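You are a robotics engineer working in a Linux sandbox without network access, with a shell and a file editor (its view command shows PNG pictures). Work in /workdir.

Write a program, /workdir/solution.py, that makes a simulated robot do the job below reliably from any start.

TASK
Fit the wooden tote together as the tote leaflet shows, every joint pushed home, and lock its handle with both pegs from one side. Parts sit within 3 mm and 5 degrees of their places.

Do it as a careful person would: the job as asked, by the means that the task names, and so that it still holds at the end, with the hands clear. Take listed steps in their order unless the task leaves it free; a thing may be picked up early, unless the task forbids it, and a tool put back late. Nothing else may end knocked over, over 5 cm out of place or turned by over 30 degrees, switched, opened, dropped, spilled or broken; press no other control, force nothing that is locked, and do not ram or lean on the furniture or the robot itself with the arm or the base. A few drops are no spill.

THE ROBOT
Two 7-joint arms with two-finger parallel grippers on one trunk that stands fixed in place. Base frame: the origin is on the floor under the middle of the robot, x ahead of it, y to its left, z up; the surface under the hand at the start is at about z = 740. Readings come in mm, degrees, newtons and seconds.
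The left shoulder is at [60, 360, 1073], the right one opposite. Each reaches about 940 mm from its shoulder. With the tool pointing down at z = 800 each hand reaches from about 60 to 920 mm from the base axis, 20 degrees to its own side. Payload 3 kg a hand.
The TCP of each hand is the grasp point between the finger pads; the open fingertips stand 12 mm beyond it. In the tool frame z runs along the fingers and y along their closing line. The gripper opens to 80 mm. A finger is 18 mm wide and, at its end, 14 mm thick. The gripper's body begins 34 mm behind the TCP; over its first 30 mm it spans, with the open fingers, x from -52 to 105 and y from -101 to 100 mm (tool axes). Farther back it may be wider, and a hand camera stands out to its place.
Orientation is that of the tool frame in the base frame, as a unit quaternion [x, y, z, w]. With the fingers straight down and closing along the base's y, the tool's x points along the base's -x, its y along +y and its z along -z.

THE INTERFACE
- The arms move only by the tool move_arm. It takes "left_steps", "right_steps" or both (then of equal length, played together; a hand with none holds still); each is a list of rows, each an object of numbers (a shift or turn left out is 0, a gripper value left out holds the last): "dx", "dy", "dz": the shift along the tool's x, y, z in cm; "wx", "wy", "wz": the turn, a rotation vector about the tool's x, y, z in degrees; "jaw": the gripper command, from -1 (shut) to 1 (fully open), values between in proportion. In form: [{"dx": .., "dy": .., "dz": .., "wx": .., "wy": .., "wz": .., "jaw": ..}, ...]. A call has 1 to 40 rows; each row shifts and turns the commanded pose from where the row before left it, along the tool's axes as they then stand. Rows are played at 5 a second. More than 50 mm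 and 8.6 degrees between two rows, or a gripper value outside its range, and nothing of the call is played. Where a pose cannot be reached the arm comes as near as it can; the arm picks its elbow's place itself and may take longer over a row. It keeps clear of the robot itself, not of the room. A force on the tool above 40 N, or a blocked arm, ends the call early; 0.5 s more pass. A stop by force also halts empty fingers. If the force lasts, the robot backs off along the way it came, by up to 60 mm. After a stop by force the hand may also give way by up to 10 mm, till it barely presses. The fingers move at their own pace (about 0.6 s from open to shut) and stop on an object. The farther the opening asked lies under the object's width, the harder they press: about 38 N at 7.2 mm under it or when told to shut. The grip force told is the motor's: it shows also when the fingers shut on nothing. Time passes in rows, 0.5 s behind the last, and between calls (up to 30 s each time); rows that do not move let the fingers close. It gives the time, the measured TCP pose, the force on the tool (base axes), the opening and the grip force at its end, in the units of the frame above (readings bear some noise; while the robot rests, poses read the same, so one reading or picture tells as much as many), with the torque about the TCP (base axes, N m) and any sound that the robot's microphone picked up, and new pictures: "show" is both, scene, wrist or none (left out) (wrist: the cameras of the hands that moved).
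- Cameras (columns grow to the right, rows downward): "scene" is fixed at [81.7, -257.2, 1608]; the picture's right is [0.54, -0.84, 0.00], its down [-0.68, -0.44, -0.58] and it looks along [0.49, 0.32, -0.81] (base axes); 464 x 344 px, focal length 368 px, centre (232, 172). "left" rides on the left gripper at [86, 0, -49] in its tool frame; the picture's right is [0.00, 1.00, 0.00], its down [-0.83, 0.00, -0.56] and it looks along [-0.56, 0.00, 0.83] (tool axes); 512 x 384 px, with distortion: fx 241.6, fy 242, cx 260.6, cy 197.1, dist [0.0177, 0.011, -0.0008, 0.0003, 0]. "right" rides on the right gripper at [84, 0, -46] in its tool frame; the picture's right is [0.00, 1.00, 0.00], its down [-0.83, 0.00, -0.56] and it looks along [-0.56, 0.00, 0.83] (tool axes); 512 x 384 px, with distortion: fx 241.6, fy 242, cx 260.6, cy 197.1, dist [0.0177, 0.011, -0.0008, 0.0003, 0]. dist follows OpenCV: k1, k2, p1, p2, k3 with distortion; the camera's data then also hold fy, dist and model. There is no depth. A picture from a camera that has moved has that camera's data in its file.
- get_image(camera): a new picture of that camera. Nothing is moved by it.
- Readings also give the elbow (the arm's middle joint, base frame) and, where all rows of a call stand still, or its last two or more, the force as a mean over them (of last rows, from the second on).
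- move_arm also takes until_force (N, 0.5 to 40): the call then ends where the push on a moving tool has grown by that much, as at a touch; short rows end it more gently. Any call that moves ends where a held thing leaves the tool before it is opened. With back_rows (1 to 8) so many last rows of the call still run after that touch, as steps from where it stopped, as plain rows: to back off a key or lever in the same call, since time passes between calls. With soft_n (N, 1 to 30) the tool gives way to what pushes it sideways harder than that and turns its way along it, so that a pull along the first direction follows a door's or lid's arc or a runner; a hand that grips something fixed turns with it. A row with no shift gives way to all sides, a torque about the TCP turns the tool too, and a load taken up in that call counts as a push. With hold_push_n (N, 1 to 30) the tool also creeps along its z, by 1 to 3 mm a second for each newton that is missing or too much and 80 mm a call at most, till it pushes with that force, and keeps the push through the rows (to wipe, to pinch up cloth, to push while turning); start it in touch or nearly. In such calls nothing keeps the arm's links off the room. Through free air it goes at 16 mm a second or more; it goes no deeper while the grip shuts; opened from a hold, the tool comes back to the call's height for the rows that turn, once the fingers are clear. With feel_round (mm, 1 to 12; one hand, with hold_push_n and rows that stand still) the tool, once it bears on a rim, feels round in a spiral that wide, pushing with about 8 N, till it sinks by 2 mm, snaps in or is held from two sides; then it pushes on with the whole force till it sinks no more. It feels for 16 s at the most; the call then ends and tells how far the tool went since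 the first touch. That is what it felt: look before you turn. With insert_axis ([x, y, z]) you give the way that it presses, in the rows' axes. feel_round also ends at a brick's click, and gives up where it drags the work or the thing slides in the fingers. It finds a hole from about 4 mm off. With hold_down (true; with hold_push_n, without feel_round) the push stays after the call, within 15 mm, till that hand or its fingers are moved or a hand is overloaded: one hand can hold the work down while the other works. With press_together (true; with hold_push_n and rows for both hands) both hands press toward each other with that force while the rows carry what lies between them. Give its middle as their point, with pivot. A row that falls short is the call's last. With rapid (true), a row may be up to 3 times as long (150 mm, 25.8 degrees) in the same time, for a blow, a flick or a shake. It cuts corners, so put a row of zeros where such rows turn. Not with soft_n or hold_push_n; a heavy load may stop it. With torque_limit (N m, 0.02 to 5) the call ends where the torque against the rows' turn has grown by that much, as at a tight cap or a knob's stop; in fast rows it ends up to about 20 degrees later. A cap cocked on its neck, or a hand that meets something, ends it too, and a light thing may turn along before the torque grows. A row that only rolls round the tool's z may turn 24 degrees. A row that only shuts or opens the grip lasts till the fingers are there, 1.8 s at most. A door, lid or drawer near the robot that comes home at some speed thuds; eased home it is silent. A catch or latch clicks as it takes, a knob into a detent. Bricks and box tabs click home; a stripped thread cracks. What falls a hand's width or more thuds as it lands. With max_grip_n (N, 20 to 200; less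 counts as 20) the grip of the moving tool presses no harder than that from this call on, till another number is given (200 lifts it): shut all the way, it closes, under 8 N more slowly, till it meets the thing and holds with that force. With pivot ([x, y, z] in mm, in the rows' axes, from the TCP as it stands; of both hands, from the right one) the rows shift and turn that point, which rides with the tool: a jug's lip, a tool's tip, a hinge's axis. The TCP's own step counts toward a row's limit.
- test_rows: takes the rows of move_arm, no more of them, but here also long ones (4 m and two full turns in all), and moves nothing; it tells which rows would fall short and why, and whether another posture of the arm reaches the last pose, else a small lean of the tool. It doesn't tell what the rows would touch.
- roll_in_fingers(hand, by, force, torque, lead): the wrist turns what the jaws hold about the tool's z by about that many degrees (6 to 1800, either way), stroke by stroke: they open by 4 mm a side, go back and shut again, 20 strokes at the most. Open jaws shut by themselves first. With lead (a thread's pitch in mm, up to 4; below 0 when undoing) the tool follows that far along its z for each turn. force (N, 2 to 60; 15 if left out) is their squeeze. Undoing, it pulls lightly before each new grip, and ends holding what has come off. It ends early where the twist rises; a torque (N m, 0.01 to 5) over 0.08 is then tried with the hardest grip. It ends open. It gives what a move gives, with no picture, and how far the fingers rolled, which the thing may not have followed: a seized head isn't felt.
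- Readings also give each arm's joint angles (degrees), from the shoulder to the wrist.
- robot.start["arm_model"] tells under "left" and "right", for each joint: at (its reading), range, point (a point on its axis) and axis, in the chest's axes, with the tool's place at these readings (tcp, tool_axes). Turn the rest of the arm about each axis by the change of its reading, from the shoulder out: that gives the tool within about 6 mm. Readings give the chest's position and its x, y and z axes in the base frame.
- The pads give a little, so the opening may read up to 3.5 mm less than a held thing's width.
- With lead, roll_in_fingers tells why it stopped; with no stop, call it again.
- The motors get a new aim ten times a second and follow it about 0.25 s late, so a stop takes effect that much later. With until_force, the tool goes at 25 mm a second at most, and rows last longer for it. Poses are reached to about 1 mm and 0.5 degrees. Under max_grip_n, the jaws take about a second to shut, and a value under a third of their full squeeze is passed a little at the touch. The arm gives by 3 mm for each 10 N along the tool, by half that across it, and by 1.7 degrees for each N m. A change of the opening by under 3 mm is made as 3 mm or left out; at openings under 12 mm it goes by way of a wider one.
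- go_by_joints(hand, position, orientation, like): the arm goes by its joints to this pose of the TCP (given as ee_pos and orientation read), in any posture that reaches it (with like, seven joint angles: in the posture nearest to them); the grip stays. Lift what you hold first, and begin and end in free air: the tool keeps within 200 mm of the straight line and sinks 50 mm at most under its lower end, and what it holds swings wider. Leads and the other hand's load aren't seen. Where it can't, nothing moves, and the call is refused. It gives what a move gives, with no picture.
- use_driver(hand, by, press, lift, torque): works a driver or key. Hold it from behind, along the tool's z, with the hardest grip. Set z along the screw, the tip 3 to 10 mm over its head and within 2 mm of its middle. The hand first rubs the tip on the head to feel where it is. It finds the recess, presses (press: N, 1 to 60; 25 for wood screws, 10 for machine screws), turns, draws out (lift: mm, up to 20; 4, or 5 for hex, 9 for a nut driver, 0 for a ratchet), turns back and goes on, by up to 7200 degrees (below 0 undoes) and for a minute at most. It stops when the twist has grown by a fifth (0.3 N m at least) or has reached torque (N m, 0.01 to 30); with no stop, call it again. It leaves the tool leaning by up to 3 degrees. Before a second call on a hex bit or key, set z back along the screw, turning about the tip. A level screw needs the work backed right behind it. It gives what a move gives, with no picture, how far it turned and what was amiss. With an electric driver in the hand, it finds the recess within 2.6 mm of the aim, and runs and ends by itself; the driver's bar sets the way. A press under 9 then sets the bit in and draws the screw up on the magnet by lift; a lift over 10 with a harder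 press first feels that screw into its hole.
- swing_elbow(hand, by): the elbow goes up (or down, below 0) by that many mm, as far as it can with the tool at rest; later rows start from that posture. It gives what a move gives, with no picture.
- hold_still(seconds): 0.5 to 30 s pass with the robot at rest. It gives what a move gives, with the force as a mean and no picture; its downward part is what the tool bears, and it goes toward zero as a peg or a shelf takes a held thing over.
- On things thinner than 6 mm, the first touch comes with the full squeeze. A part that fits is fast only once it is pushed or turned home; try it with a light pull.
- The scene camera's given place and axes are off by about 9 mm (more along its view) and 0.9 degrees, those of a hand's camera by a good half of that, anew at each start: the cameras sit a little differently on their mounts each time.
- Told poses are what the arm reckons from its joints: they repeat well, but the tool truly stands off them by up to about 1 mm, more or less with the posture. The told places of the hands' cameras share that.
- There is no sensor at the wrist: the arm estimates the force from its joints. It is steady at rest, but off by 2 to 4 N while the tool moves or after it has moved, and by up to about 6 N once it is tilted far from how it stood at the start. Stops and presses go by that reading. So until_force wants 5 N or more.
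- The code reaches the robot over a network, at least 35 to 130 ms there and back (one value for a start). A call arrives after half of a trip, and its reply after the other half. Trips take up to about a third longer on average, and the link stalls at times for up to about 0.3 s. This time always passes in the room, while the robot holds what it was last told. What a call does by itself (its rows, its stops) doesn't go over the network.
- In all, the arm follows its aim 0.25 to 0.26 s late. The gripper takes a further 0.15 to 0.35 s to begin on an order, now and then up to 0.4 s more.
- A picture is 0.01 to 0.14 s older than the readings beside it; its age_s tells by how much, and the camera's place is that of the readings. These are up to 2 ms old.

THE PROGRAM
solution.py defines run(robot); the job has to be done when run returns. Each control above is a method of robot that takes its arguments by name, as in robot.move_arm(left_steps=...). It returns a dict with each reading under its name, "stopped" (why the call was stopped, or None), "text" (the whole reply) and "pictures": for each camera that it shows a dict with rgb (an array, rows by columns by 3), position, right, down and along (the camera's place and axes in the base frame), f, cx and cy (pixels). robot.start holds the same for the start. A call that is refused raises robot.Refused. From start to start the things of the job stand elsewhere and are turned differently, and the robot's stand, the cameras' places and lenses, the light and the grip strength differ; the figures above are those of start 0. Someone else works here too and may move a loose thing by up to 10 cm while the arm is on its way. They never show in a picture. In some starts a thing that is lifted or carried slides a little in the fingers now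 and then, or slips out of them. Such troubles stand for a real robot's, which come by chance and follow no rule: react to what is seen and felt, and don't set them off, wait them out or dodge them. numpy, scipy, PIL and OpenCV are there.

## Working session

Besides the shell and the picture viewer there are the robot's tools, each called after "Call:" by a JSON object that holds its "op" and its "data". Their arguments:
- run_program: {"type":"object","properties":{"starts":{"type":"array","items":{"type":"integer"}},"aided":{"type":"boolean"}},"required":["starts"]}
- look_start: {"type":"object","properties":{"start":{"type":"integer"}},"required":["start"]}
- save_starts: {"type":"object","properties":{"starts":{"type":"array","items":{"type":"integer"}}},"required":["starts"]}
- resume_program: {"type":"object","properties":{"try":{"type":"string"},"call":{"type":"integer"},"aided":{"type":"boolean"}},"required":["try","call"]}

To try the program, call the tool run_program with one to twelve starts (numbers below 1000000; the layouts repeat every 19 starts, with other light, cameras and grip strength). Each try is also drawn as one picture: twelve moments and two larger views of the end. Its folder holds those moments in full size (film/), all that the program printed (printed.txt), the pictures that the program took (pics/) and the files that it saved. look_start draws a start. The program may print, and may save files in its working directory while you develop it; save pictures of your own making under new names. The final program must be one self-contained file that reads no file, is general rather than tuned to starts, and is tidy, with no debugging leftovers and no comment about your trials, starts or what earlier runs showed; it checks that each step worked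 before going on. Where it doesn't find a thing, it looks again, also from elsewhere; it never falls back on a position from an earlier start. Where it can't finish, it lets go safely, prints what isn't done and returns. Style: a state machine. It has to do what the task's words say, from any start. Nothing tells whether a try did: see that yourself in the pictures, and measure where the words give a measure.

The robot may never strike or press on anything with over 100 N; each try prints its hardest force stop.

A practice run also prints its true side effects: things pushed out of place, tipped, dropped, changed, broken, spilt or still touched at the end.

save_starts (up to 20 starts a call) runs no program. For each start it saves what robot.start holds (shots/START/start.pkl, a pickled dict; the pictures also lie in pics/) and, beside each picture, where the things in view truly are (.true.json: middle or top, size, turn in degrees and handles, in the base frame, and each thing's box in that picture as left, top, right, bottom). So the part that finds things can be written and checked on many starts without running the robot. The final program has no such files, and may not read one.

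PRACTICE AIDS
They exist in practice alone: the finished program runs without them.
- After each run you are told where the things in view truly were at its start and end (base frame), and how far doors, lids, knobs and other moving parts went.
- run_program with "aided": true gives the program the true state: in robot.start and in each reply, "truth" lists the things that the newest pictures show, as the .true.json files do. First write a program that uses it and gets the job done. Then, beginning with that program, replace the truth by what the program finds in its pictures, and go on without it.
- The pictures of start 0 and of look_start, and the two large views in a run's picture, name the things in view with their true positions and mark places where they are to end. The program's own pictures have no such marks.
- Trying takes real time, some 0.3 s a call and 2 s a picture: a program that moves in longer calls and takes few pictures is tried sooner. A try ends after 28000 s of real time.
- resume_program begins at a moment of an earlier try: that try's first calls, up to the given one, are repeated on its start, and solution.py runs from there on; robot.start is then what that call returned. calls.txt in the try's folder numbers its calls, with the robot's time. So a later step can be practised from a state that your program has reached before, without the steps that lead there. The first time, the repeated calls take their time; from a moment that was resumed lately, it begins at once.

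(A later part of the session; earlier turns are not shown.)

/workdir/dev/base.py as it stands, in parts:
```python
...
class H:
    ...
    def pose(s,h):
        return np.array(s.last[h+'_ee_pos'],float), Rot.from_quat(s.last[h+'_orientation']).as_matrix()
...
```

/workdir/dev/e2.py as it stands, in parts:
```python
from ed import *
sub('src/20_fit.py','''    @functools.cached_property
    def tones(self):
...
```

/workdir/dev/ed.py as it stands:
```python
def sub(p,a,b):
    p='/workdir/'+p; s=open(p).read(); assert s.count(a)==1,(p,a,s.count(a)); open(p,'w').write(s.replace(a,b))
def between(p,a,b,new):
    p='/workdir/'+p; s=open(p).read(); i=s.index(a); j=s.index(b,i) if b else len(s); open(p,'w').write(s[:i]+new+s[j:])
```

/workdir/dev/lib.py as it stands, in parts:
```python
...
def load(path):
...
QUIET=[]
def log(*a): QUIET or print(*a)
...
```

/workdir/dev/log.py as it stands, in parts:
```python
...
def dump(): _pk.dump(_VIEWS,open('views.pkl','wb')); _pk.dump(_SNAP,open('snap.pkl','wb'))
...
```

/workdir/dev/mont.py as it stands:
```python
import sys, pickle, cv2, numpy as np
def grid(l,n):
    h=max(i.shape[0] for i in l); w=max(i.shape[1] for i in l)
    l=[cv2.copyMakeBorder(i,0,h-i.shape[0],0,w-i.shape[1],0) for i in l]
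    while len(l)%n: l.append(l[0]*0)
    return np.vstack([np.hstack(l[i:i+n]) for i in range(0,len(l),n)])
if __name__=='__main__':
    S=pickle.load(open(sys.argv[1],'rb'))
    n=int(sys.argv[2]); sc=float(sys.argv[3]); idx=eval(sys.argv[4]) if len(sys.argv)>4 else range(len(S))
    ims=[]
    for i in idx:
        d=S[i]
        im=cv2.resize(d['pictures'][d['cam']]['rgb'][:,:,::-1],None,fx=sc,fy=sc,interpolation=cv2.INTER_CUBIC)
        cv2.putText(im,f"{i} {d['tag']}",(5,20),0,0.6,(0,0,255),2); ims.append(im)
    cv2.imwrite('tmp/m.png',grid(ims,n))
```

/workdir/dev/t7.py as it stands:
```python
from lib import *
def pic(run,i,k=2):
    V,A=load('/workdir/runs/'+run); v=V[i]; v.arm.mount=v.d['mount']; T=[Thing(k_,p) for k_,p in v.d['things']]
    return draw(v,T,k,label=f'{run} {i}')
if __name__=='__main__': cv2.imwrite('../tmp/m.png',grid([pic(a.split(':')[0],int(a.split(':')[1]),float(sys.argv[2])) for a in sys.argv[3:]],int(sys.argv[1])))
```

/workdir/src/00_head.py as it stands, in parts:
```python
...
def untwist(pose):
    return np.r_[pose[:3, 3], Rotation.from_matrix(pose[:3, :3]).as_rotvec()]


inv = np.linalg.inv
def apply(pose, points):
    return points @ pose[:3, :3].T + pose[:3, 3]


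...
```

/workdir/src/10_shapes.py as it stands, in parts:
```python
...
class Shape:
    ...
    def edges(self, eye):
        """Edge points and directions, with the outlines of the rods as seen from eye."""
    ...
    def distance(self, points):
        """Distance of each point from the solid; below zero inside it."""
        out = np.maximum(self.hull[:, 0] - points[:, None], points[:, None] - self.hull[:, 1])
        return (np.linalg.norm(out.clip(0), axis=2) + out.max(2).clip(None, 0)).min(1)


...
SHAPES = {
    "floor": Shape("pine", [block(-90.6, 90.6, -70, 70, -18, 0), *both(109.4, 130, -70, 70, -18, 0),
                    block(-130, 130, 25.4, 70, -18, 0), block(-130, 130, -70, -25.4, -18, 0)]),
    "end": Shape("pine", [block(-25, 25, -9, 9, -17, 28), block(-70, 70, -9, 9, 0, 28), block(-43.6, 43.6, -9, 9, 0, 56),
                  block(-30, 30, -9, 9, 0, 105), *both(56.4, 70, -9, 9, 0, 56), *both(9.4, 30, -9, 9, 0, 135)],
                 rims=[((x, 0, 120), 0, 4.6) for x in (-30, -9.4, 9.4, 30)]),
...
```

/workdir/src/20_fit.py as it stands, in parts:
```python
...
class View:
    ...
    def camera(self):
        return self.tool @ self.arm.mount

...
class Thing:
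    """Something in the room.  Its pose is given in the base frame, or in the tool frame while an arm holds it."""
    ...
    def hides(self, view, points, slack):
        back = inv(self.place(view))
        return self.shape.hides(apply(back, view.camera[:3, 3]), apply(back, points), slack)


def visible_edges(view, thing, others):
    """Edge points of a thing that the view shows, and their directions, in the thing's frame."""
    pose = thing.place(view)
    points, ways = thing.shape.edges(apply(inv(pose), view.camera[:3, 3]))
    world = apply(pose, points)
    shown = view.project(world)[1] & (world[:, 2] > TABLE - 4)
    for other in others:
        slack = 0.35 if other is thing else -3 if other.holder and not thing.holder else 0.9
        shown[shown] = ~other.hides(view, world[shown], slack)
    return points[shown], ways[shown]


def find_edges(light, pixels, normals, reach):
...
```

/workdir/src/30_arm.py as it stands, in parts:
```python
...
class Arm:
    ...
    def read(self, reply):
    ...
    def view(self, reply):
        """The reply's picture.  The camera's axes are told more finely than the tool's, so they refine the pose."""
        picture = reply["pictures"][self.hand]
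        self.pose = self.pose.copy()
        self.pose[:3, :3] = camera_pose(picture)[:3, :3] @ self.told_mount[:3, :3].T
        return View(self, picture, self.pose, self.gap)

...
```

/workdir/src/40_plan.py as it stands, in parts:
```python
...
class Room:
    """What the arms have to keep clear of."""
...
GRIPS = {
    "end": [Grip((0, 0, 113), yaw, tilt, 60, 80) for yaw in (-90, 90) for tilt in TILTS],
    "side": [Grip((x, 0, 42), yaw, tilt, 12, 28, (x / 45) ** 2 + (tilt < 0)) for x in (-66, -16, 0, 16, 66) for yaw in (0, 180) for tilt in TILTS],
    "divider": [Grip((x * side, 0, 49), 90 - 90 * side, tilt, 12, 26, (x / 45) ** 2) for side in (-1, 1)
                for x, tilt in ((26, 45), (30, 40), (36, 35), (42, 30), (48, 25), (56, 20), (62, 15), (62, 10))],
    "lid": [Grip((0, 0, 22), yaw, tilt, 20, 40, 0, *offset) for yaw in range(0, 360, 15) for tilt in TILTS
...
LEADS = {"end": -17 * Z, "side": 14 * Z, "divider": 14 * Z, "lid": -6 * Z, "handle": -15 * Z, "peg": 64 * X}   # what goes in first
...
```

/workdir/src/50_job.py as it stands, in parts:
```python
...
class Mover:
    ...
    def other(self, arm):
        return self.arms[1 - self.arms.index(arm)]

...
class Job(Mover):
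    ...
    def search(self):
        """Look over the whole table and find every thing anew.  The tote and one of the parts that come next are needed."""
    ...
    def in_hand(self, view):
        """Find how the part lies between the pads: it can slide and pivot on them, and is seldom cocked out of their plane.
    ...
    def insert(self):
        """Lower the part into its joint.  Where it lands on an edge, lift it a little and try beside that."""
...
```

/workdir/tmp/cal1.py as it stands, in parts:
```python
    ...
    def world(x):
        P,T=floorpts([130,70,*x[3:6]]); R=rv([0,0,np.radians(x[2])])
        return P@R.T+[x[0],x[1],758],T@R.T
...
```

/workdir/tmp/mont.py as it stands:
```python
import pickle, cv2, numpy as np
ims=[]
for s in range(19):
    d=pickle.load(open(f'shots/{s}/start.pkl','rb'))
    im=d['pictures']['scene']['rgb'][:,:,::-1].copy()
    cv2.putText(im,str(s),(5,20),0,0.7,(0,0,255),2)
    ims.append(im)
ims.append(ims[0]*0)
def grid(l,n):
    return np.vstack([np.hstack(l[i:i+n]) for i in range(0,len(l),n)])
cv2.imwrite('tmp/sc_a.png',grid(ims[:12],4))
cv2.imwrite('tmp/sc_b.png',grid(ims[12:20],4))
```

```bash
cd /workdir && awk '/choose divider/{p=1} p{print} /Trouble/{if(p)exit}' runs/055_start129/log.txt | grep -v '^     \[.* 3[01]\. *\] \[' | tail -62 | cut -c1-150
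```

```text
     [ 0.  0. 23.] [-0.25 -0.05 23.65] [-1.2  0.2  1.8] 1.5
== release t=409.1 real=728
== check t=412.8 real=731
  tote m 0.88/695 [ 0.1  0.6  0.5  0.3  0.  -0. ] true-est [ 0.4  0.4 -0.5]
  seated 50 m 1.00/84 [ 0.9 -0.8 -1.4 -0.8  0.2  0. ] true-est [-0.7  0.5  0.9] short -1.1 
== choose t=413.8 real=733
choose divider left 6.0 ((36, 0, 49), 0, 35, 0, 0) 23
== fetch t=413.8 real=733
  see divider 52 m 1.00/294 [ 1.1 -0.  -0.1 -0.1 -0.5  0. ] true-est [-0.1  1.   0. ]
  see divider 53 m 0.98/460 [ 0.  -0.5  0.4 -0.2 -0.  -0.1] true-est [ 0.1  1.3 -0.4]
  gap 11.8 [-1.6  1.1 -0.1]
  in hand 54 m 1.00/55 [-1.8  0.2  0.6  0.   0.8 -0.1] 11.8
  stand m 0.89/466 [ 0.8 -0.1 -0.1  0.  -0.  -0.1]
== bring t=432.5 real=749
== align t=437.4 real=757
  in hand 55 m 0.96/56 [-2.3  0.1 -0.6  0.   0.6 -0. ] 11.8
  tote m 0.85/971 [ 0.1 -0.2  0.6  0.4  0.2 -0. ] true-est [ 0.2  0.4 -0.6]
  in hand 56 m 0.93/57 [-3.8  0.1 -0.8  0.   0.2 -0.1] 11.8
  tote m 0.84/1791 [ 0.2 -0.6  0.4  0.3  0.1 -0. ] true-est [-0.1  0.2 -0.4]
  askew [ 2.27 -0.6   0.69  0.11  0.43 -0.06]
  in hand 57 m 0.93/56 [-4.6  0.1 -1.4  0.   0.3 -0. ] 11.8
  tote m 0.83/2603 [ 0.2 -0.6  0.5  0.3  0.1 -0. ] true-est [-0.2  0.2 -0.5]
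  askew [ 0.57  0.23  0.43 -0.17  0.02 -0.08]
    from [-0.12  0.03 58.85]
== insert t=447.8 real=769
     [ 6.   0.  52.3] [ 5.61 -0.33 51.47] [-0.1 -0.4 -0.2] -0.9
     [ 6.  0. 47.] [ 5.65 -0.12 46.77] [-0.5 -0.1  0.1] -0.2
     [ 0.   0.  24.3] [ 0.26 -0.37 26.78] [-2.5 -0.3  5.2] 5.0
  in hand 58 m 0.90/58 [-5.4  0.1 -2.1  0.   0.1 -0.1] 11.8
     [ 0.8  0.  24.3] [ 1.63 -0.57 26.8 ] [-2.9  0.2  5.9] 5.3
  in hand 59 m 0.94/57 [-6.4  0.1 -2.7  0.   0.1 -0. ] 11.8
     [-0.8  0.  24.3] [-0.2  -0.57 26.51] [-2.2  0.6  5.2] 4.7
  in hand 60 m 0.93/54 [-7.4  0.1 -3.2  0.   0.3 -0. ] 11.8
     [ 0.   0.4 24.3] [ 0.08 -0.12 26.77] [-1.9  0.5  5.1] 4.9
  in hand 61 m 0.85/54 [-8.4  0.1 -3.7  0.   0.6 -0. ] 11.8
     [ 0.  -0.4 24.3] [ 0.02 -0.82 26.63] [-1.6  0.9  4.5] 4.5
  in hand 62 m 0.91/56 [-9.2  0.1 -4.5  0.   0.4 -0. ] 11.8
     [ 1.6  0.  24.3] [ 1.98 -0.87 26.71] [-2.5  0.7  4.6] 4.6
  in hand 63 m 0.92/52 [-10.4   0.1  -5.2   0.    0.7  -0. ] 11.8
     [-1.6  0.  24.3] [-1.56 -0.79 26.73] [-2.   0.7  4. ] 4.3
  in hand 64 m 0.88/52 [-11.6   0.1  -5.7   0.    1.   -0. ] 11.8
     [ 0.8  0.4 24.3] [ 0.69  0.07 26.78] [-0.8 -1.7  3.4] 4.1
  in hand 65 m 0.95/52 [-12.8   0.1  -6.5   0.    1.2  -0. ] 11.8
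     [-0.8 -0.4 24.3] [-0.35 -0.76 27.2 ] [1.1 0.9 3.5] 4.6
  in hand 66 m 0.90/49 [-14.1   0.1  -6.9   0.    1.7  -0. ] 11.8
     [ 2.4  0.  24.3] [ 2.69 -0.57 26.93] [-1.4 -0.9  2.3] 3.7
  in hand 67 m 0.88/50 [-15.5   0.1  -7.6   0.    1.8  -0. ] 11.8
     [-2.4  0.  24.3] [-1.71 -0.06 26.68] [0.  0.1 2.1] 3.4
  in hand 68 m 0.92/49 [-16.9   0.2  -8.7   0.    1.8  -0.1] 11.8
     [ 3.2  0.  24.3] [ 3.43 -0.26 26.29] [-0.6 -0.4  3.6] 3.7
  in hand 69 m 0.94/48 [-18.1   0.1  -9.6   0.    1.7  -0. ] 11.8
     [-3.2  0.  24.3] [-1.28  0.01 26.78] [3.6 1.  3.3] 4.1
  in hand 70 m 0.89/45 [-19.2   0.  -11.    0.    1.9  -0.1] 11.8
     [ 4.   0.  24.3] [ 4.38 -0.06 27.13] [-2.1  1.5  5.2] 5.3
  in hand 71 m 0.90/47 [-20.5   0.1 -12.3   0.    1.4  -0.1] 11.8
     [-4.   0.  24.3] [-2.76 -0.02 27.18] [2.5 1.5 4.9] 5.2
  in hand 72 m 0.89/42 [-21.7   0.1 -13.5   0.    1.   -0.3] 11.8
     [ 4.8  0.  24.3] [ 5.46 -0.1  27.18] [-3.2  2.7  6.2] 5.8
  in hand 73 m 0.88/44 [-23.3   0.1 -15.3   0.    0.4  -0.3] 11.8
     [-4.8  0.  24.3] [-3.79 -0.7  27.89] [0.4 1.3 6. ] 6.4
  in hand 74 m 0.88/40 [-24.5   0.1 -16.3   0.    0.3  -0.3] 11.8
Trouble: the divider did not go in
```

```bash
cd /workdir/dev && cat t43.py t46.py; python - <<'E'
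from lib import *
V,A=load('/workdir/runs/055_start129')
for i in range(54,75,2):
    v=V[i]; tr=[np.array(x['centre']) for x in v.d['truth'] if x['name']=='tote divider']
    print(i,[apply(inv(v.tool),c).round(1) for c in tr if np.linalg.norm(c-v.tool[:3,3])<70], [apply(inv(v.tool)@p,SHAPES[k].bounds.mean(0)).round(1) for k,p in v.d['things'] if k=='divider' and np.linalg.norm(p[:3,3]-v.tool[:3,3])<90])
E
python t7.py 2 1.6 055_start129:55 055_start129:57
```

```text
from lib import *
ims=[]
for a in sys.argv[3:]:
    run,i=a.split(':'); V,A=load('/workdir/runs/'+run); v=V[int(i)]; v.arm.mount=v.d['mount']
    T=[Thing(k,p) for k,p in v.d['things']]; t=min(T[1:],key=lambda t:t.shape.distance(apply(inv(t.pose),v.tool[None,:3,3]))[0])
    ims.append(draw(v,[t],float(sys.argv[2]),label=a))
cv2.imwrite('../tmp/m.png',grid(ims,int(sys.argv[1])))
from lib import *
import re
kind=sys.argv[1]; res=[]
for run in sys.argv[2:]:
  for path in sorted(glob.glob('/workdir/runs/'+run+'_*')):
    L=open(path+'/log.txt').read().split('\n'); V,A=load(path); cur=None; grip=None; n=0; row=[]
    for l in L+['choose x']:
        if l.startswith('choose'):
            if row: print(path[-3:],nm,' | '.join(row)); row=[]
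            cur=l.split()[1]; n=0
            if cur==kind: nm=re.search(r'\(\(.*\)',l).group(0); grip=next(g for g in GRIPS[kind] if str(g.name)==nm); part=Thing(kind,inv(grip.tool))
        m=re.match(r'  in hand (\d+)',l)
        if m and cur==kind and n<3:
            n+=1; v=V[int(m.group(1))]; v.arm.mount=v.d['mount']; v.arm.grip=grip; v.arm.gap=v.d['gap']; v.id=0; part.holder=v.arm; v.arm.pose=v.tool
            J=object.__new__(Job); J.arm=v.arm; J.part=part
            T=[Thing(k,p) for k,p in v.d['things']]; t=min(T[1:],key=lambda t:t.shape.distance(apply(inv(t.pose),v.tool[None,:3,3]))[0])
            J.room=Room([x for x in T if x is not t]+[part]); QUIET.append(1); J.in_hand(v); QUIET.clear()
            e=apply(grip.tool@part.pose,LEADS[kind])-LEADS[kind]; res.append(e*(np.sign(grip.tool[0,0]),1,1)); row.append(f"{res[-1][0]:5.1f} {e[2]:5.1f} {np.degrees(untwist(part.pose@grip.tool)[4]):4.1f}")
R=np.array(res); print('median',np.median(R,0),'mad',1.48*np.median(abs(R-np.median(R,0)),0),'>1.5',(abs(R[:,0])>1.5).mean())
54 [array([18.5,  0.3, 38.8])] [array([17.4, -0. , 37.9])]
56 [array([17.6, -0.3, 38.9])] [array([15.6,  0.1, 37.1])]
58 [array([18.1,  0.3, 39.4])] [array([13. ,  0.1, 36.3])]
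60 [array([17.4,  0.7, 38.4])] [array([11.2,  0.1, 35.1])]
62 [array([18.1, -0.2, 38.7])] [array([ 9.4,  0.1, 34. ])]
64 [array([17.7,  0.3, 39.1])] [array([ 7.5,  0. , 32.4])]
66 [array([17.6,  0.2, 38.9])] [array([ 5.5,  0.1, 30.9])]
68 [array([18.1,  0.3, 38.9])] [array([ 3.1,  0.1, 29.7])]
70 [array([18.3,  0.7, 38.2])] [array([ 0.5,  0.1, 27.7])]
72 [array([18.6,  0.4, 39. ])] [array([-2.2,  0. , 25.1])]
74 [array([17.9, -0.3, 38.5])] [array([-5.6, -0. , 22.4])]
```

View /workdir/tmp/m.png

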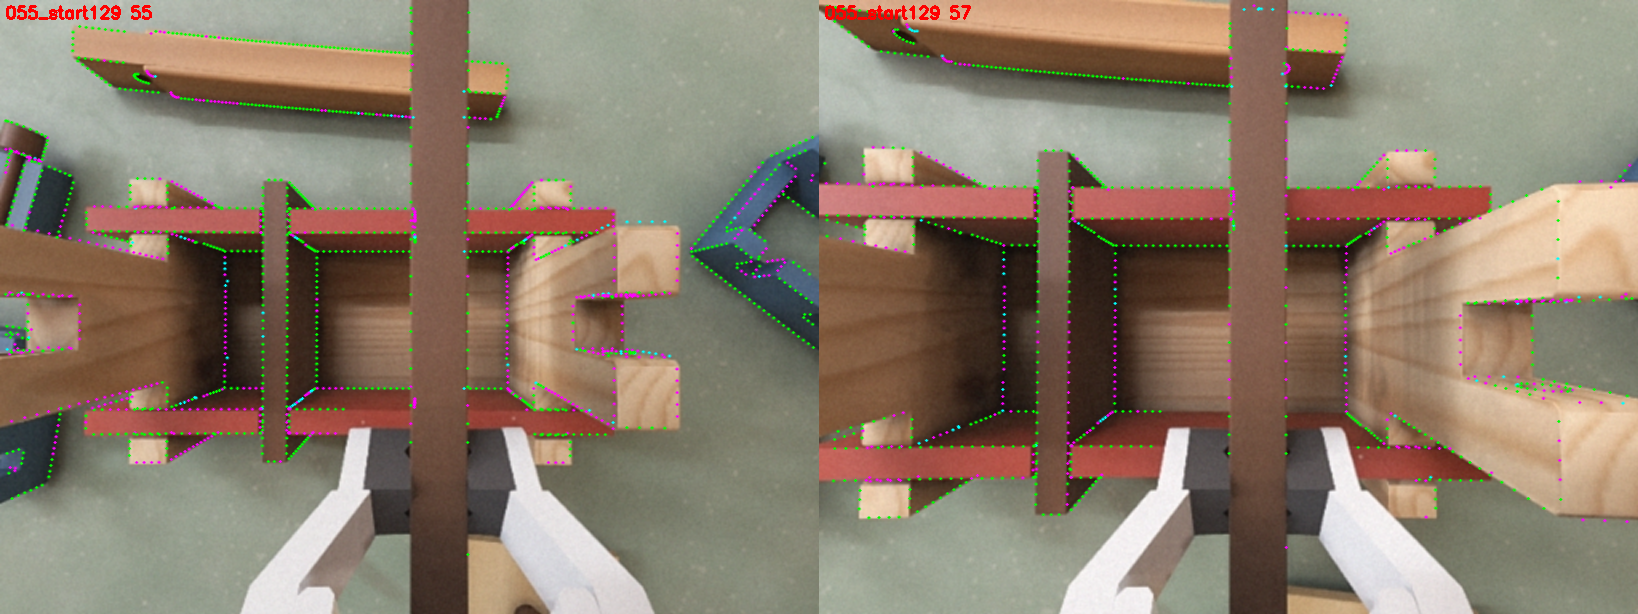

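```bash
cd /workdir/dev && cat > t54.py <<'E'
from lib import *
V,A=load('/workdir/runs/055_start129')
grip=next(g for g in GRIPS['divider'] if str(g.name)=='((36, 0, 49), 0, 35, 0, 0)')
for i in (54,55,56):
    v=V[i]; part=Thing('divider',inv(grip.tool)); v.arm.mount=v.d['mount']; v.arm.grip=grip; v.arm.gap=v.d['gap']; part.holder=v.arm; v.arm.pose=v.tool
    J=object.__new__(Job); J.arm=v.arm; J.part=part
    T=[Thing(k,p) for k,p in v.d['things']]; t=min(T[1:],key=lambda t:t.shape.distance(apply(inv(t.pose),v.tool[None,:3,3]))[0])
    J.room=Room([x for x in T if x is not t]+[part])
    P,W=visible_edges(v,part,J.room.things); print(np.unique(W.round(2),axis=0,return_counts=True)); print(P[np.abs(W[:,0])<0.9].round(1)); print(P[:,0].min(),P[:,0].max())
    for k in range(3): J.in_hand(v); print('   ',(untwist(grip.tool@part.pose)*[1,1,1,57,57,57]).round(2))
E
python t54.py; sed -n 40,116p ../src/10_shapes.py
```

```text
(array([[0., 0., 1.],
       [1., 0., 0.]]), array([ 4, 53]))
[[-70.   -6.   37.3]
 [-70.   -6.   41.1]
 [-70.   -6.   44.8]
 [-70.   -6.   48.5]]
-70.0 46.66666666666667
  in hand 54 m 1.00/55 [-1.8  0.2  0.6  0.   0.8 -0.1] 11.8
    [ 0.41  0.22 -1.    0.05  0.78  0.1 ]
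  in hand 54 m 0.98/54 [-3.   0.3  0.5  0.   1.2 -0.1] 11.8
    [ 1.16  0.28 -1.42  0.07  1.18  0.13]
  in hand 54 m 0.95/56 [-3.8  0.3 -0.1  0.   1.2 -0.1] 11.8
    [ 2.21  0.27 -1.32  0.07  1.2   0.13]
(array([[0., 0., 1.],
       [1., 0., 0.]]), array([ 4, 53]))
[[-70.   -6.   37.3]
 [-70.   -6.   41.1]
 [-70.   -6.   44.8]
 [-70.   -6.   48.5]]
-70.0 46.66666666666667
  in hand 55 m 0.95/56 [-1.1  0.2 -0.2  0.   0.3 -0. ] 11.8
    [ 0.76  0.14 -0.26  0.02  0.31  0.04]
  in hand 55 m 0.95/56 [-2.   0.1 -0.8  0.   0.4 -0. ] 11.8
    [ 1.76  0.1  -0.28 -0.    0.39  0.02]
  in hand 55 m 0.93/55 [-2.9  0.1 -1.4  0.   0.5 -0. ] 11.8
    [ 2.73  0.1  -0.23  0.    0.46  0.02]
(array([[0., 0., 1.],
       [1., 0., 0.]]), array([ 4, 53]))
[[-70.   -6.   37.3]
 [-70.   -6.   41.1]
 [-70.   -6.   44.8]
 [-70.   -6.   48.5]]
-70.0 46.66666666666667
  in hand 56 m 0.95/57 [-1.2  0.1 -0.   0.  -0.3 -0.1] 11.8
    [ 1.23  0.11 -0.82  0.03 -0.28  0.06]
  in hand 56 m 0.94/56 [-3.4  0.1 -0.7  0.   0.  -0. ] 11.8
    [ 3.18  0.08 -1.38  0.01  0.02  0.04]
  in hand 56 m 0.92/56 [-4.1  0.1 -0.6  0.   0.5 -0. ] 11.8
    [ 3.3   0.1  -1.58  0.02  0.48  0.05]


class Shape:
    """A solid made of blocks and round rods (axis, a point on it, length from there, radius).

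    rims are circles to be seen on it; fills are blocks that show no edges of their own.
    """

    def __init__(self, paint, blocks=(), rods=(), rims=(), fills=(), pitch=4.0):
        self.paint, self.rods = paint, [(axis, np.array(foot, float), length, radius) for axis, foot, length, radius in rods]
        points, ways = block_edges(np.array(blocks), pitch) if len(blocks) else ([], [])
        for rim in rims:
            circle, directions = ring(*rim)
            points.append(circle)
            ways.append(directions)
        self.points, self.ways = np.vstack(points), np.vstack(ways)
        self.blocks = np.array([*blocks, *fills]).reshape(-1, 2, 3)
        hulls = []
        for axis, foot, length, radius in self.rods:
            hulls.append(np.array([foot - radius, foot + radius]))
            hulls[-1][:, axis] = foot[axis], foot[axis] + length
        self.hull = np.array([*self.blocks, *hulls])
        self.bounds = np.array([self.hull[:, 0].min(0), self.hull[:, 1].max(0)])
        self.radius = np.linalg.norm(np.abs(self.bounds).max(0))

    def grid(self):
        """Points some 8 mm apart through the box round the solid."""
        lines = [np.linspace(low, high, int((high - low) / 8) + 2) for low, high in self.bounds.T]
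        return np.stack(np.meshgrid(*lines), -1).reshape(-1, 3)

    def edges(self, eye):
        """Edge points and directions, with the outlines of the rods as seen from eye."""
        points, ways = [self.points], [self.ways]
        for axis, foot, length, radius in self.rods:
            along = np.eye(3)[axis]
            out = (eye - foot) * (1 - along)
            near = min(radius / max(np.linalg.norm(out), 1e-6), 1.0)
            line = foot + along * np.arange(2, length - 1, min(radius / 1.5, 2.5))[:, None]
            for side in (-1, 1):
                points.append(line + radius * (near * unit(out) + side * np.sqrt(1 - near ** 2) * np.cross(along, unit(out))))
                ways.append(np.tile(along, (len(line), 1)))
        return np.vstack(points), np.vstack(ways)

    def hides(self, eye, points, slack=0.35):
        """Which of the points lie behind or inside this solid, seen from eye."""
        rays = points - eye
        rays[np.abs(rays) < 1e-6] = 1e-6
        hidden = crosses(self.bounds[None] + np.array([[slack], [-slack]]), eye, rays)
        which = np.nonzero(hidden)[0]
        rays = rays[which]
        hit = np.zeros(len(rays), bool)
        if len(self.blocks):
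            hit |= crosses(self.blocks + np.array([[slack], [-slack]]), eye, rays)
        for axis, foot, length, radius in self.rods:
            rest, start = [k for k in range(3) if k != axis], eye - foot
            span = np.sort((np.array([slack, length - slack]) - start[axis]) / rays[:, [axis]], 1).clip(0, 1)
            nearest = (-(rays[:, rest] @ start[rest]) / (rays[:, rest] ** 2).sum(1)).clip(span[:, 0], span[:, 1])
            close = np.linalg.norm(start[rest] + nearest[:, None] * rays[:, rest], axis=1) < radius - slack
            hit |= close & (span[:, 1] > span[:, 0])
        hidden[which] = hit
        return hidden

    def distance(self, points):
        """Distance of each point from the solid; below zero inside it."""
        out = np.maximum(self.hull[:, 0] - points[:, None], points[:, None] - self.hull[:, 1])
        return (np.linalg.norm(out.clip(0), axis=2) + out.max(2).clip(None, 0)).min(1)


def crosses(blocks, eye, rays):
    """Which of the stretches from eye to eye + ray pass through one of the blocks."""
    a, b = (blocks[:, 0] - eye) / rays[:, None], (blocks[:, 1] - eye) / rays[:, None]
    return (np.minimum(a, b).max(2).clip(0) < np.maximum(a, b).min(2).clip(None, 1)).any(1)


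def rack(length, width, slots):
    """A board stand: two slotted rails along y, joined at their ends."""
```

```bash
cd /workdir/dev && cat > t55.py <<'E'
"""in-hand drift under repeated fits: t55.py half runs..."""
from lib import *
import re
QUIET.append(1); res=collections.defaultdict(list)
paths=[p for run in sys.argv[2:] for p in sorted(glob.glob('/workdir/runs/'+run+'_*'))][int(sys.argv[1])::2]
for path in paths:
    L=open(path+'/log.txt').read().split('\n'); V,A=load(path); cur=None; n=0
    for l in L:
        if l.startswith('choose'):
            cur=l.split()[1]; n=0; m=re.search(r'\(\(.*\)',l)
            grip=next((g for g in GRIPS.get(cur,[]) if m and str(g.name)==m.group(0)),None)
        m=re.match(r'  in hand (\d+) m (\S+)/\S+ \[(.*)\]',l)
        if m and grip and n<3:
            n+=1
            if n==1 or np.abs(np.array(m.group(3).split(),float)).max()>5: continue
            v=V[int(m.group(1))]; v.arm.mount=v.d['mount']; v.arm.grip=grip; v.arm.gap=v.d['gap']; part=Thing(cur,inv(grip.tool)); part.holder=v.arm; v.arm.pose=v.tool
            J=object.__new__(Job); J.arm=v.arm; J.part=part
            T=[Thing(k,p) for k,p in v.d['things']]; t=min(T[1:],key=lambda t:t.shape.distance(apply(inv(t.pose),v.tool[None,:3,3]))[0])
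            J.room=Room([x for x in T if x is not t]+[part]); E=[]
            for k in range(4): J.in_hand(v); E.append(apply(grip.tool@part.pose,LEADS[cur])-LEADS[cur])
            res[cur].append(np.r_[E[0],np.linalg.norm(E[3]-E[0])])
pickle.dump(dict(res),open(f'../tmp/d{sys.argv[1]}.pkl','wb'))
E
cat > t56.sh <<'E'
export OMP_NUM_THREADS=1 OPENBLAS_NUM_THREADS=1; python t55.py 0 055 051 & python t55.py 1 055 051; wait
python - <<'F'
import pickle,numpy as np
np.set_printoptions(precision=2,suppress=True)
a,b=[pickle.load(open(f'../tmp/d{i}.pkl','rb')) for i in (0,1)]
for k in a:
    R=np.array(a[k]+b[k]); print(k,len(R),'rms',np.sqrt((R[:,:3]**2).mean(0)),'p90',np.percentile(abs(R[:,:3]),90,axis=0),'drift p50/90/max',np.percentile(R[:,3],[50,90,100]))
F
E
bash t56.sh; cd ..; python - <<'E'
import sys; sys.path.insert(0,'dev')
from ed import sub
sub('src/20_fit.py','''    points, ways = thing.shape.edges(apply(inv(pose), view.camera[:3, 3]))
''','''    eye = apply(inv(pose), view.camera[:3, 3])
    points, ways = thing.shape.edges(eye)
''')
sub('src/20_fit.py','''        shown[shown] = ~other.hides(view, world[shown], slack)
''','''        shown[shown] = ~other.hides(view, world[shown], slack)
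    for aside in (-8, 8) if thing.holder else ():       # on a face that is seen edge-on, one edge would be taken for another
        shown[shown] = ~thing.shape.hides(eye + aside * thing.pose[1, :3], points[shown])
''')
E
cd dev; bash t56.sh; python t54.py | grep -v '^ \[\|^\[\[\|array\|^       '
```

```text
end 96 rms [0.6  0.88 0.76] p90 [1.2  1.28 1.27] drift p50/90/max [0.   0.01 0.01]
side 98 rms [0.99 0.29 0.57] p90 [1.45 0.51 0.98] drift p50/90/max [0.02 0.23 1.28]
divider 92 rms [0.62 0.32 0.63] p90 [1.11 0.46 1.06] drift p50/90/max [0.12 0.64 3.94]
lid 43 rms [0.52 0.55 0.55] p90 [0.91 0.77 0.87] drift p50/90/max [0.03 0.11 0.45]
handle 42 rms [1.01 0.26 1.83] p90 [1.88 0.48 2.76] drift p50/90/max [0.02 0.51 1.42]
peg 83 rms [0.65 0.63 2.69] p90 [1.02 0.94 4.73] drift p50/90/max [0.07 0.85 2.91]
end 96 rms [0.6  0.88 0.76] p90 [1.19 1.28 1.28] drift p50/90/max [0.   0.01 0.02]
side 98 rms [0.98 0.3  0.58] p90 [1.45 0.51 0.98] drift p50/90/max [0.02 0.07 1.28]
divider 92 rms [0.61 0.32 0.63] p90 [1.03 0.47 1.04] drift p50/90/max [0.1  0.41 1.54]
lid 43 rms [0.52 0.56 0.56] p90 [0.91 0.77 0.87] drift p50/90/max [0.02 0.13 0.44]
handle 42 rms [0.82 0.26 1.83] p90 [1.59 0.48 2.76] drift p50/90/max [0.01 0.05 0.72]
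peg 83 rms [0.64 0.63 2.65] p90 [1.03 0.96 4.76] drift p50/90/max [0.07 0.82 3.63]
[]
-66.11111111111111 46.66666666666667
  in hand 54 m 1.00/49 [-0.7  0.2  1.1  0.   0.5 -0.1] 11.8
    [-0.39  0.21 -0.99  0.03  0.46  0.06]
  in hand 54 m 1.00/49 [-0.9  0.2  1.3  0.   0.7 -0.1] 11.8
    [-0.6   0.23 -1.15  0.04  0.7   0.08]
  in hand 54 m 1.00/49 [-1.   0.2  1.4  0.   0.8 -0.1] 11.8
    [-0.66  0.24 -1.19  0.05  0.77  0.08]
[]
-66.11111111111111 46.66666666666667
  in hand 55 m 0.94/51 [-0.2  0.1  0.3  0.   0.2  0. ] 11.8
    [-0.21  0.11 -0.25 -0.    0.24 -0.  ]
  in hand 55 m 0.94/51 [-0.3  0.1  0.4  0.   0.3 -0. ] 11.8
    [-0.3   0.11 -0.32  0.    0.35  0.  ]
  in hand 55 m 0.96/49 [-0.3  0.1  0.4  0.   0.3 -0. ] 11.8
    [-0.27  0.13 -0.33  0.01  0.32  0.02]
[]
-66.11111111111111 46.66666666666667
  in hand 56 m 0.96/49 [-1.   0.1  1.4  0.   0.6 -0. ] 11.8
    [-0.48  0.09 -1.39  0.    0.57  0.  ]
  in hand 56 m 0.96/50 [-1.2  0.1  1.7  0.   0.8 -0. ] 11.8
    [-0.69  0.1  -1.53  0.01  0.8   0.02]
  in hand 56 m 0.96/51 [-1.3  0.1  1.8  0.   1.  -0. ] 11.8
    [-0.82  0.12 -1.61  0.02  0.95  0.03]
```

```bash
cd /workdir && grep -n -B8 -A6 'STOP.*\(40\|above\|exceed\|limit\)' runs/055_start126/log.txt | cut -c1-220 | head -40; grep -h STOP runs/05[15]*/log.txt | sed 's/row [0-9]*//; s/left\|right//g' | cut -c1-110 | sort | uniq -c
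```

```text
82-     [-1.2  0.  20. ] [-1.83  1.42 19.57] [-0.3  0.6 -1.1] -1.0
83-  in hand 30 m 0.87/306 [ 1.7 -0.  -0.8  0.1  1.9  0. ] 59.8
84-     [ 1.2  0.6 13.3] [ 0.68  2.   17.17] [-1.2 -0.4 12.6] 9.9
85-     [ 1.2  0.6 20. ] [ 0.92  2.12 19.77] [0.7 1.8 0.1] -0.2
86-  in hand 31 m 0.85/306 [ 1.8 -0.  -0.9  0.2  2.   0. ] 59.8
87-     [-1.2 -0.6 13.3] [-1.5   0.39 12.57] [0.6 0.2 1. ] -0.3
88-     [-1.2 -0.6  8. ] [-1.77  0.91  7.37] [0.3 1.  1.2] -0.1
89-     [-1.2 -0.6  2. ] [-1.63  0.93  1.47] [0.2 0.5 2. ] 0.4
90:    STOP left stopped in row 4 (left hand): the force on the tool passed its limit at 40 N (the readings are from after the stop); the commanded pose is now the mea
91-     [-1.2 -0.6 -8. ] [-1.09  3.07 -1.34] [0.6 0.7 2.1] 7.7
92-     [-1.2 -0.6  0. ] [-1.11  0.5   0.27] [-0.5  2.1 -0.5] 0.0
93-== release t=186.9 real=332
94-== check t=190.1 real=334
95-  tote m 0.93/381 [ 1.3 -0.8  0.   0.2  0.1  0.1] true-est [ 0.  -0.5 -0. ]
96-  seated 32 m 0.90/315 [-0.5 -0.1 -0.4 -0.1  0.1  0.4] true-est [ 0.2 -0.5  0.5] short -0.3 
     24     STOP  stopped in  ( hand): the force on the tool changed by as much as was asked; the commanded pose now l
      2     STOP  stopped in  ( hand): the force on the tool passed its limit at 40 N (the readings are from after the
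      6     STOP  stopped in  ( hand): the held thing  the tool; the commanded pose is now the measured one
```

```bash
cd /workdir && sed -n 52,83p runs/055_start126/log.txt | cut -c1-150; grep -B3 -A2 'passed its limit' runs/05[01]*/log.txt | cut -c1-150; grep -h -- '^     \[.* -8\. *\] ' runs/05[15]*/log.txt | sed 's/.*\[\(.*\)\].*/\1/' | awk '{print int($3/4)*4}' | sort -n | uniq -c
```

```text
  in hand 21 m 0.85/310 [ 1.6 -0.  -0.4  0.1  0.4 -0.1] 59.8
  tote m 0.82/225 [ 0.   0.  -0.2 -0.   0.1 -0. ] true-est [1.  0.1 0.2]
  askew [ 0.19  0.02  0.06 -0.18 -0.4  -0.83]
  in hand 22 m 0.86/310 [ 1.5 -0.1 -0.4  0.1  0.4 -0.1] 59.8
  tote m 0.85/326 [-0.   0.1 -0.  -0.   0.1 -0. ] true-est [1.  0.1 0.1]
  askew [ 0.16  0.02  0.08  0.01 -0.14  0.25]
    from [ 0.02  0.75 20.04]
== insert t=141.7 real=276
     [ 0.   0.  13.3] [ 0.26  1.22 17.24] [ 1.1 -1.1 11.7] 9.5
     [ 0.  0. 20.] [-0.01  1.01 19.73] [-0.6  0.5 -0.7] -0.6
  in hand 23 m 0.85/310 [ 1.6 -0.  -0.5  0.1  0.6 -0.1] 59.8
     [ 0.   0.6 13.3] [ 0.11  1.98 17.03] [ 2.5 -2.  11.7] 9.3
     [ 0.   0.6 20. ] [-0.21  1.83 19.43] [0.6 1.3 0.6] -0.3
  in hand 24 m 0.86/309 [ 1.6 -0.  -0.5  0.1  1.  -0. ] 59.8
     [ 0.  -0.6 13.3] [-0.29  1.49 16.92] [-0.6 -0.2 11.9] 9.3
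     [ 0.  -0.6 20. ] [ 0.    0.77 19.72] [-0.   0.7 -1.3] -0.9
  in hand 25 m 0.87/306 [ 1.6 -0.  -0.6  0.1  1.1  0. ] 59.8
     [ 0.4  0.  13.3] [ 0.39  1.98 16.82] [ 1.  -0.7 12.4] 9.4
     [ 0.4  0.  20. ] [ 0.11  1.38 19.62] [ 0.   1.  -0.5] -0.6
  in hand 26 m 0.86/306 [ 1.6 -0.  -0.6  0.1  1.3  0. ] 59.8
     [ 0.   1.2 13.3] [-0.01  3.3  17.01] [ 1.6 -1.8 12.1] 9.5
     [ 0.   1.2 20. ] [ 0.06  2.6  19.32] [ 0.4  0.6 -0.6] -1.0
  in hand 27 m 0.87/306 [ 1.7 -0.  -0.7  0.1  1.5  0. ] 59.8
     [ 0.  -1.2 13.3] [ 0.25  0.84 17.43] [ 1.8 -1.2 10.6] 9.2
     [ 0.  -1.2 20. ] [ 0.43 -0.31 19.24] [ 1.3  0.6 -1.4] -1.4
  in hand 28 m 0.88/306 [ 1.7 -0.  -0.7  0.1  1.6  0. ] 59.8
     [ 1.2  0.  13.3] [ 1.79  2.24 17.23] [ 2.4 -0.8 11. ] 9.2
     [ 1.2  0.  20. ] [ 1.43  1.33 19.73] [-0.2  1.  -0.8] -0.6
  in hand 29 m 0.88/306 [ 1.7 -0.  -0.7  0.1  1.8  0. ] 59.8
     [-1.2  0.  13.3] [-1.21  2.11 17.17] [ 0.4 -2.2 12.6] 9.9
     [-1.2  0.  20. ] [-1.83  1.42 19.57] [-0.3  0.6 -1.1] -1.0
  in hand 30 m 0.87/306 [ 1.7 -0.  -0.8  0.1  1.9  0. ] 59.8
runs/051_start109/log.txt-drag handle right [-12.5   21.65   0.  ]
runs/051_start109/log.txt-  see handle 68 m 0.94/254 [ 0. -0.  0.  0. -0.  0.] true-est [ 0.2 -0.9 -0.4]
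runs/051_start109/log.txt-  bears 3.8 [-2.2 -1.1  5.5] -1.0
runs/051_start109/log.txt:    STOP right stopped in row 7 (right hand): the force on the tool passed its limit at 40 N (the readings are from after th
runs/051_start109/log.txt-  dragged [-0.5 -0.9  0.5]
runs/051_start109/log.txt-  lies m 0.93/254 [-6.8 -5.2 -0.1  0.   0.  -0.1] true-est [ 0.7 -1.5 -0.2]
      1 0
      1 4
     13 8
     53 12
     54 16
     15 20
      3 24
```

```bash
cd /workdir && cat > dev/t57.py <<'E'
import glob,re,sys,collections,numpy as np
H=collections.defaultdict(list)
for f in sorted(g for r in sys.argv[1:] for g in glob.glob(f'/workdir/runs/{r}*/log.txt')):
    kind=None; rows=None
    for l in open(f):
        if l.startswith('choose'): kind=l.split()[1]
        if l.startswith('== insert'): rows=[]
        elif l.startswith('==') and rows is not None:
            if kind!='handle':
                T={'end':17,'side':56,'divider':56,'lid':6}[kind]
                for c in {T,28} if T==56 else {T}:
                    taps=[r for r in rows if abs(r[2]-(c-3.7))<0.06]; ups=[r for r in rows if abs(r[2]-(c+3))<0.06]
                    H[kind,c].append(len(taps))
                    if len(taps)>3: print(f[14:26],kind,c,len(taps),'free err',np.mean([r[3:5]-r[:2] for r in ups],0).round(1),'last aim',taps[-1][:2],'tip',taps[-1][3:5],l.split()[1])
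            rows=None
        elif rows is not None and l.startswith('     ['): rows.append(np.array(re.findall(r'-?\d+\.?\d*',l),float))
for k,v in H.items(): print(k,sorted(collections.Counter(v).items()))
E
python dev/t57.py 050 051 055
```

```text
050_start101 end 17 6 free err [-0.1  0.5] last aim [ 0.  -1.2] tip [-0.62 -0.43] release
050_start102 divider 28 11 free err [0.5 0.7] last aim [-2.4  0. ] tip [-0.49  0.8 ] recover
050_start104 end 17 5 free err [-0.1 -1.2] last aim [0.  1.2] tip [-0.42 -0.66] release
051_start108 end 17 7 free err [-1.1 -0.3] last aim [1.2 0. ] tip [-0.1   0.02] release
051_start111 divider 28 11 free err [-0.3 -0.3] last aim [-2.4  0. ] tip [-1.88 -0.18] recover
051_start112 side 28 4 free err [-0.4 -0.1] last aim [0.  0.4] tip [-0.73  0.22] release
051_start113 end 17 7 free err [-0.   0.5] last aim [1.2 0. ] tip [ 0.73 -0.14] release
051_start113 side 28 4 free err [0.6 0. ] last aim [0.  0.4] tip [-0.24  0.5 ] release
051_start117 side 28 11 free err [ 1.5 -0.3] last aim [-2.4  0. ] tip [-0.05 -0.54] release
051_start117 side 28 11 free err [-0.7  0.1] last aim [-2.4  0. ] tip [-3.62 -0.29] recover
051_start117 side 28 11 free err [-0.1  0. ] last aim [-2.4  0. ] tip [-3.3  -0.03] recover
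051_start118 end 17 5 free err [-0.1 -1. ] last aim [0.  1.2] tip [-0.25  0.47] release
055_start126 end 17 10 free err [-0.1  1.3] last aim [-1.2 -0.6] tip [-1.5   0.39] release
055_start129 divider 28 17 free err [ 0.3 -0.3] last aim [-4.8  0. ] tip [-3.79 -0.7 ] recover
055_start131 end 17 4 free err [1.1 0.3] last aim [0.4 0. ] tip [1.18 0.02] release
('end', 17) [(1, 39), (2, 7), (3, 11), (4, 1), (5, 2), (6, 1), (7, 2), (10, 1)]
('side', 56) [(1, 63), (2, 2)]
('side', 28) [(1, 41), (2, 8), (3, 11), (4, 2), (11, 3)]
('divider', 56) [(1, 63)]
('divider', 28) [(1, 58), (2, 1), (3, 1), (11, 2), (17, 1)]
('lid', 6) [(1, 29), (3, 1)]
```

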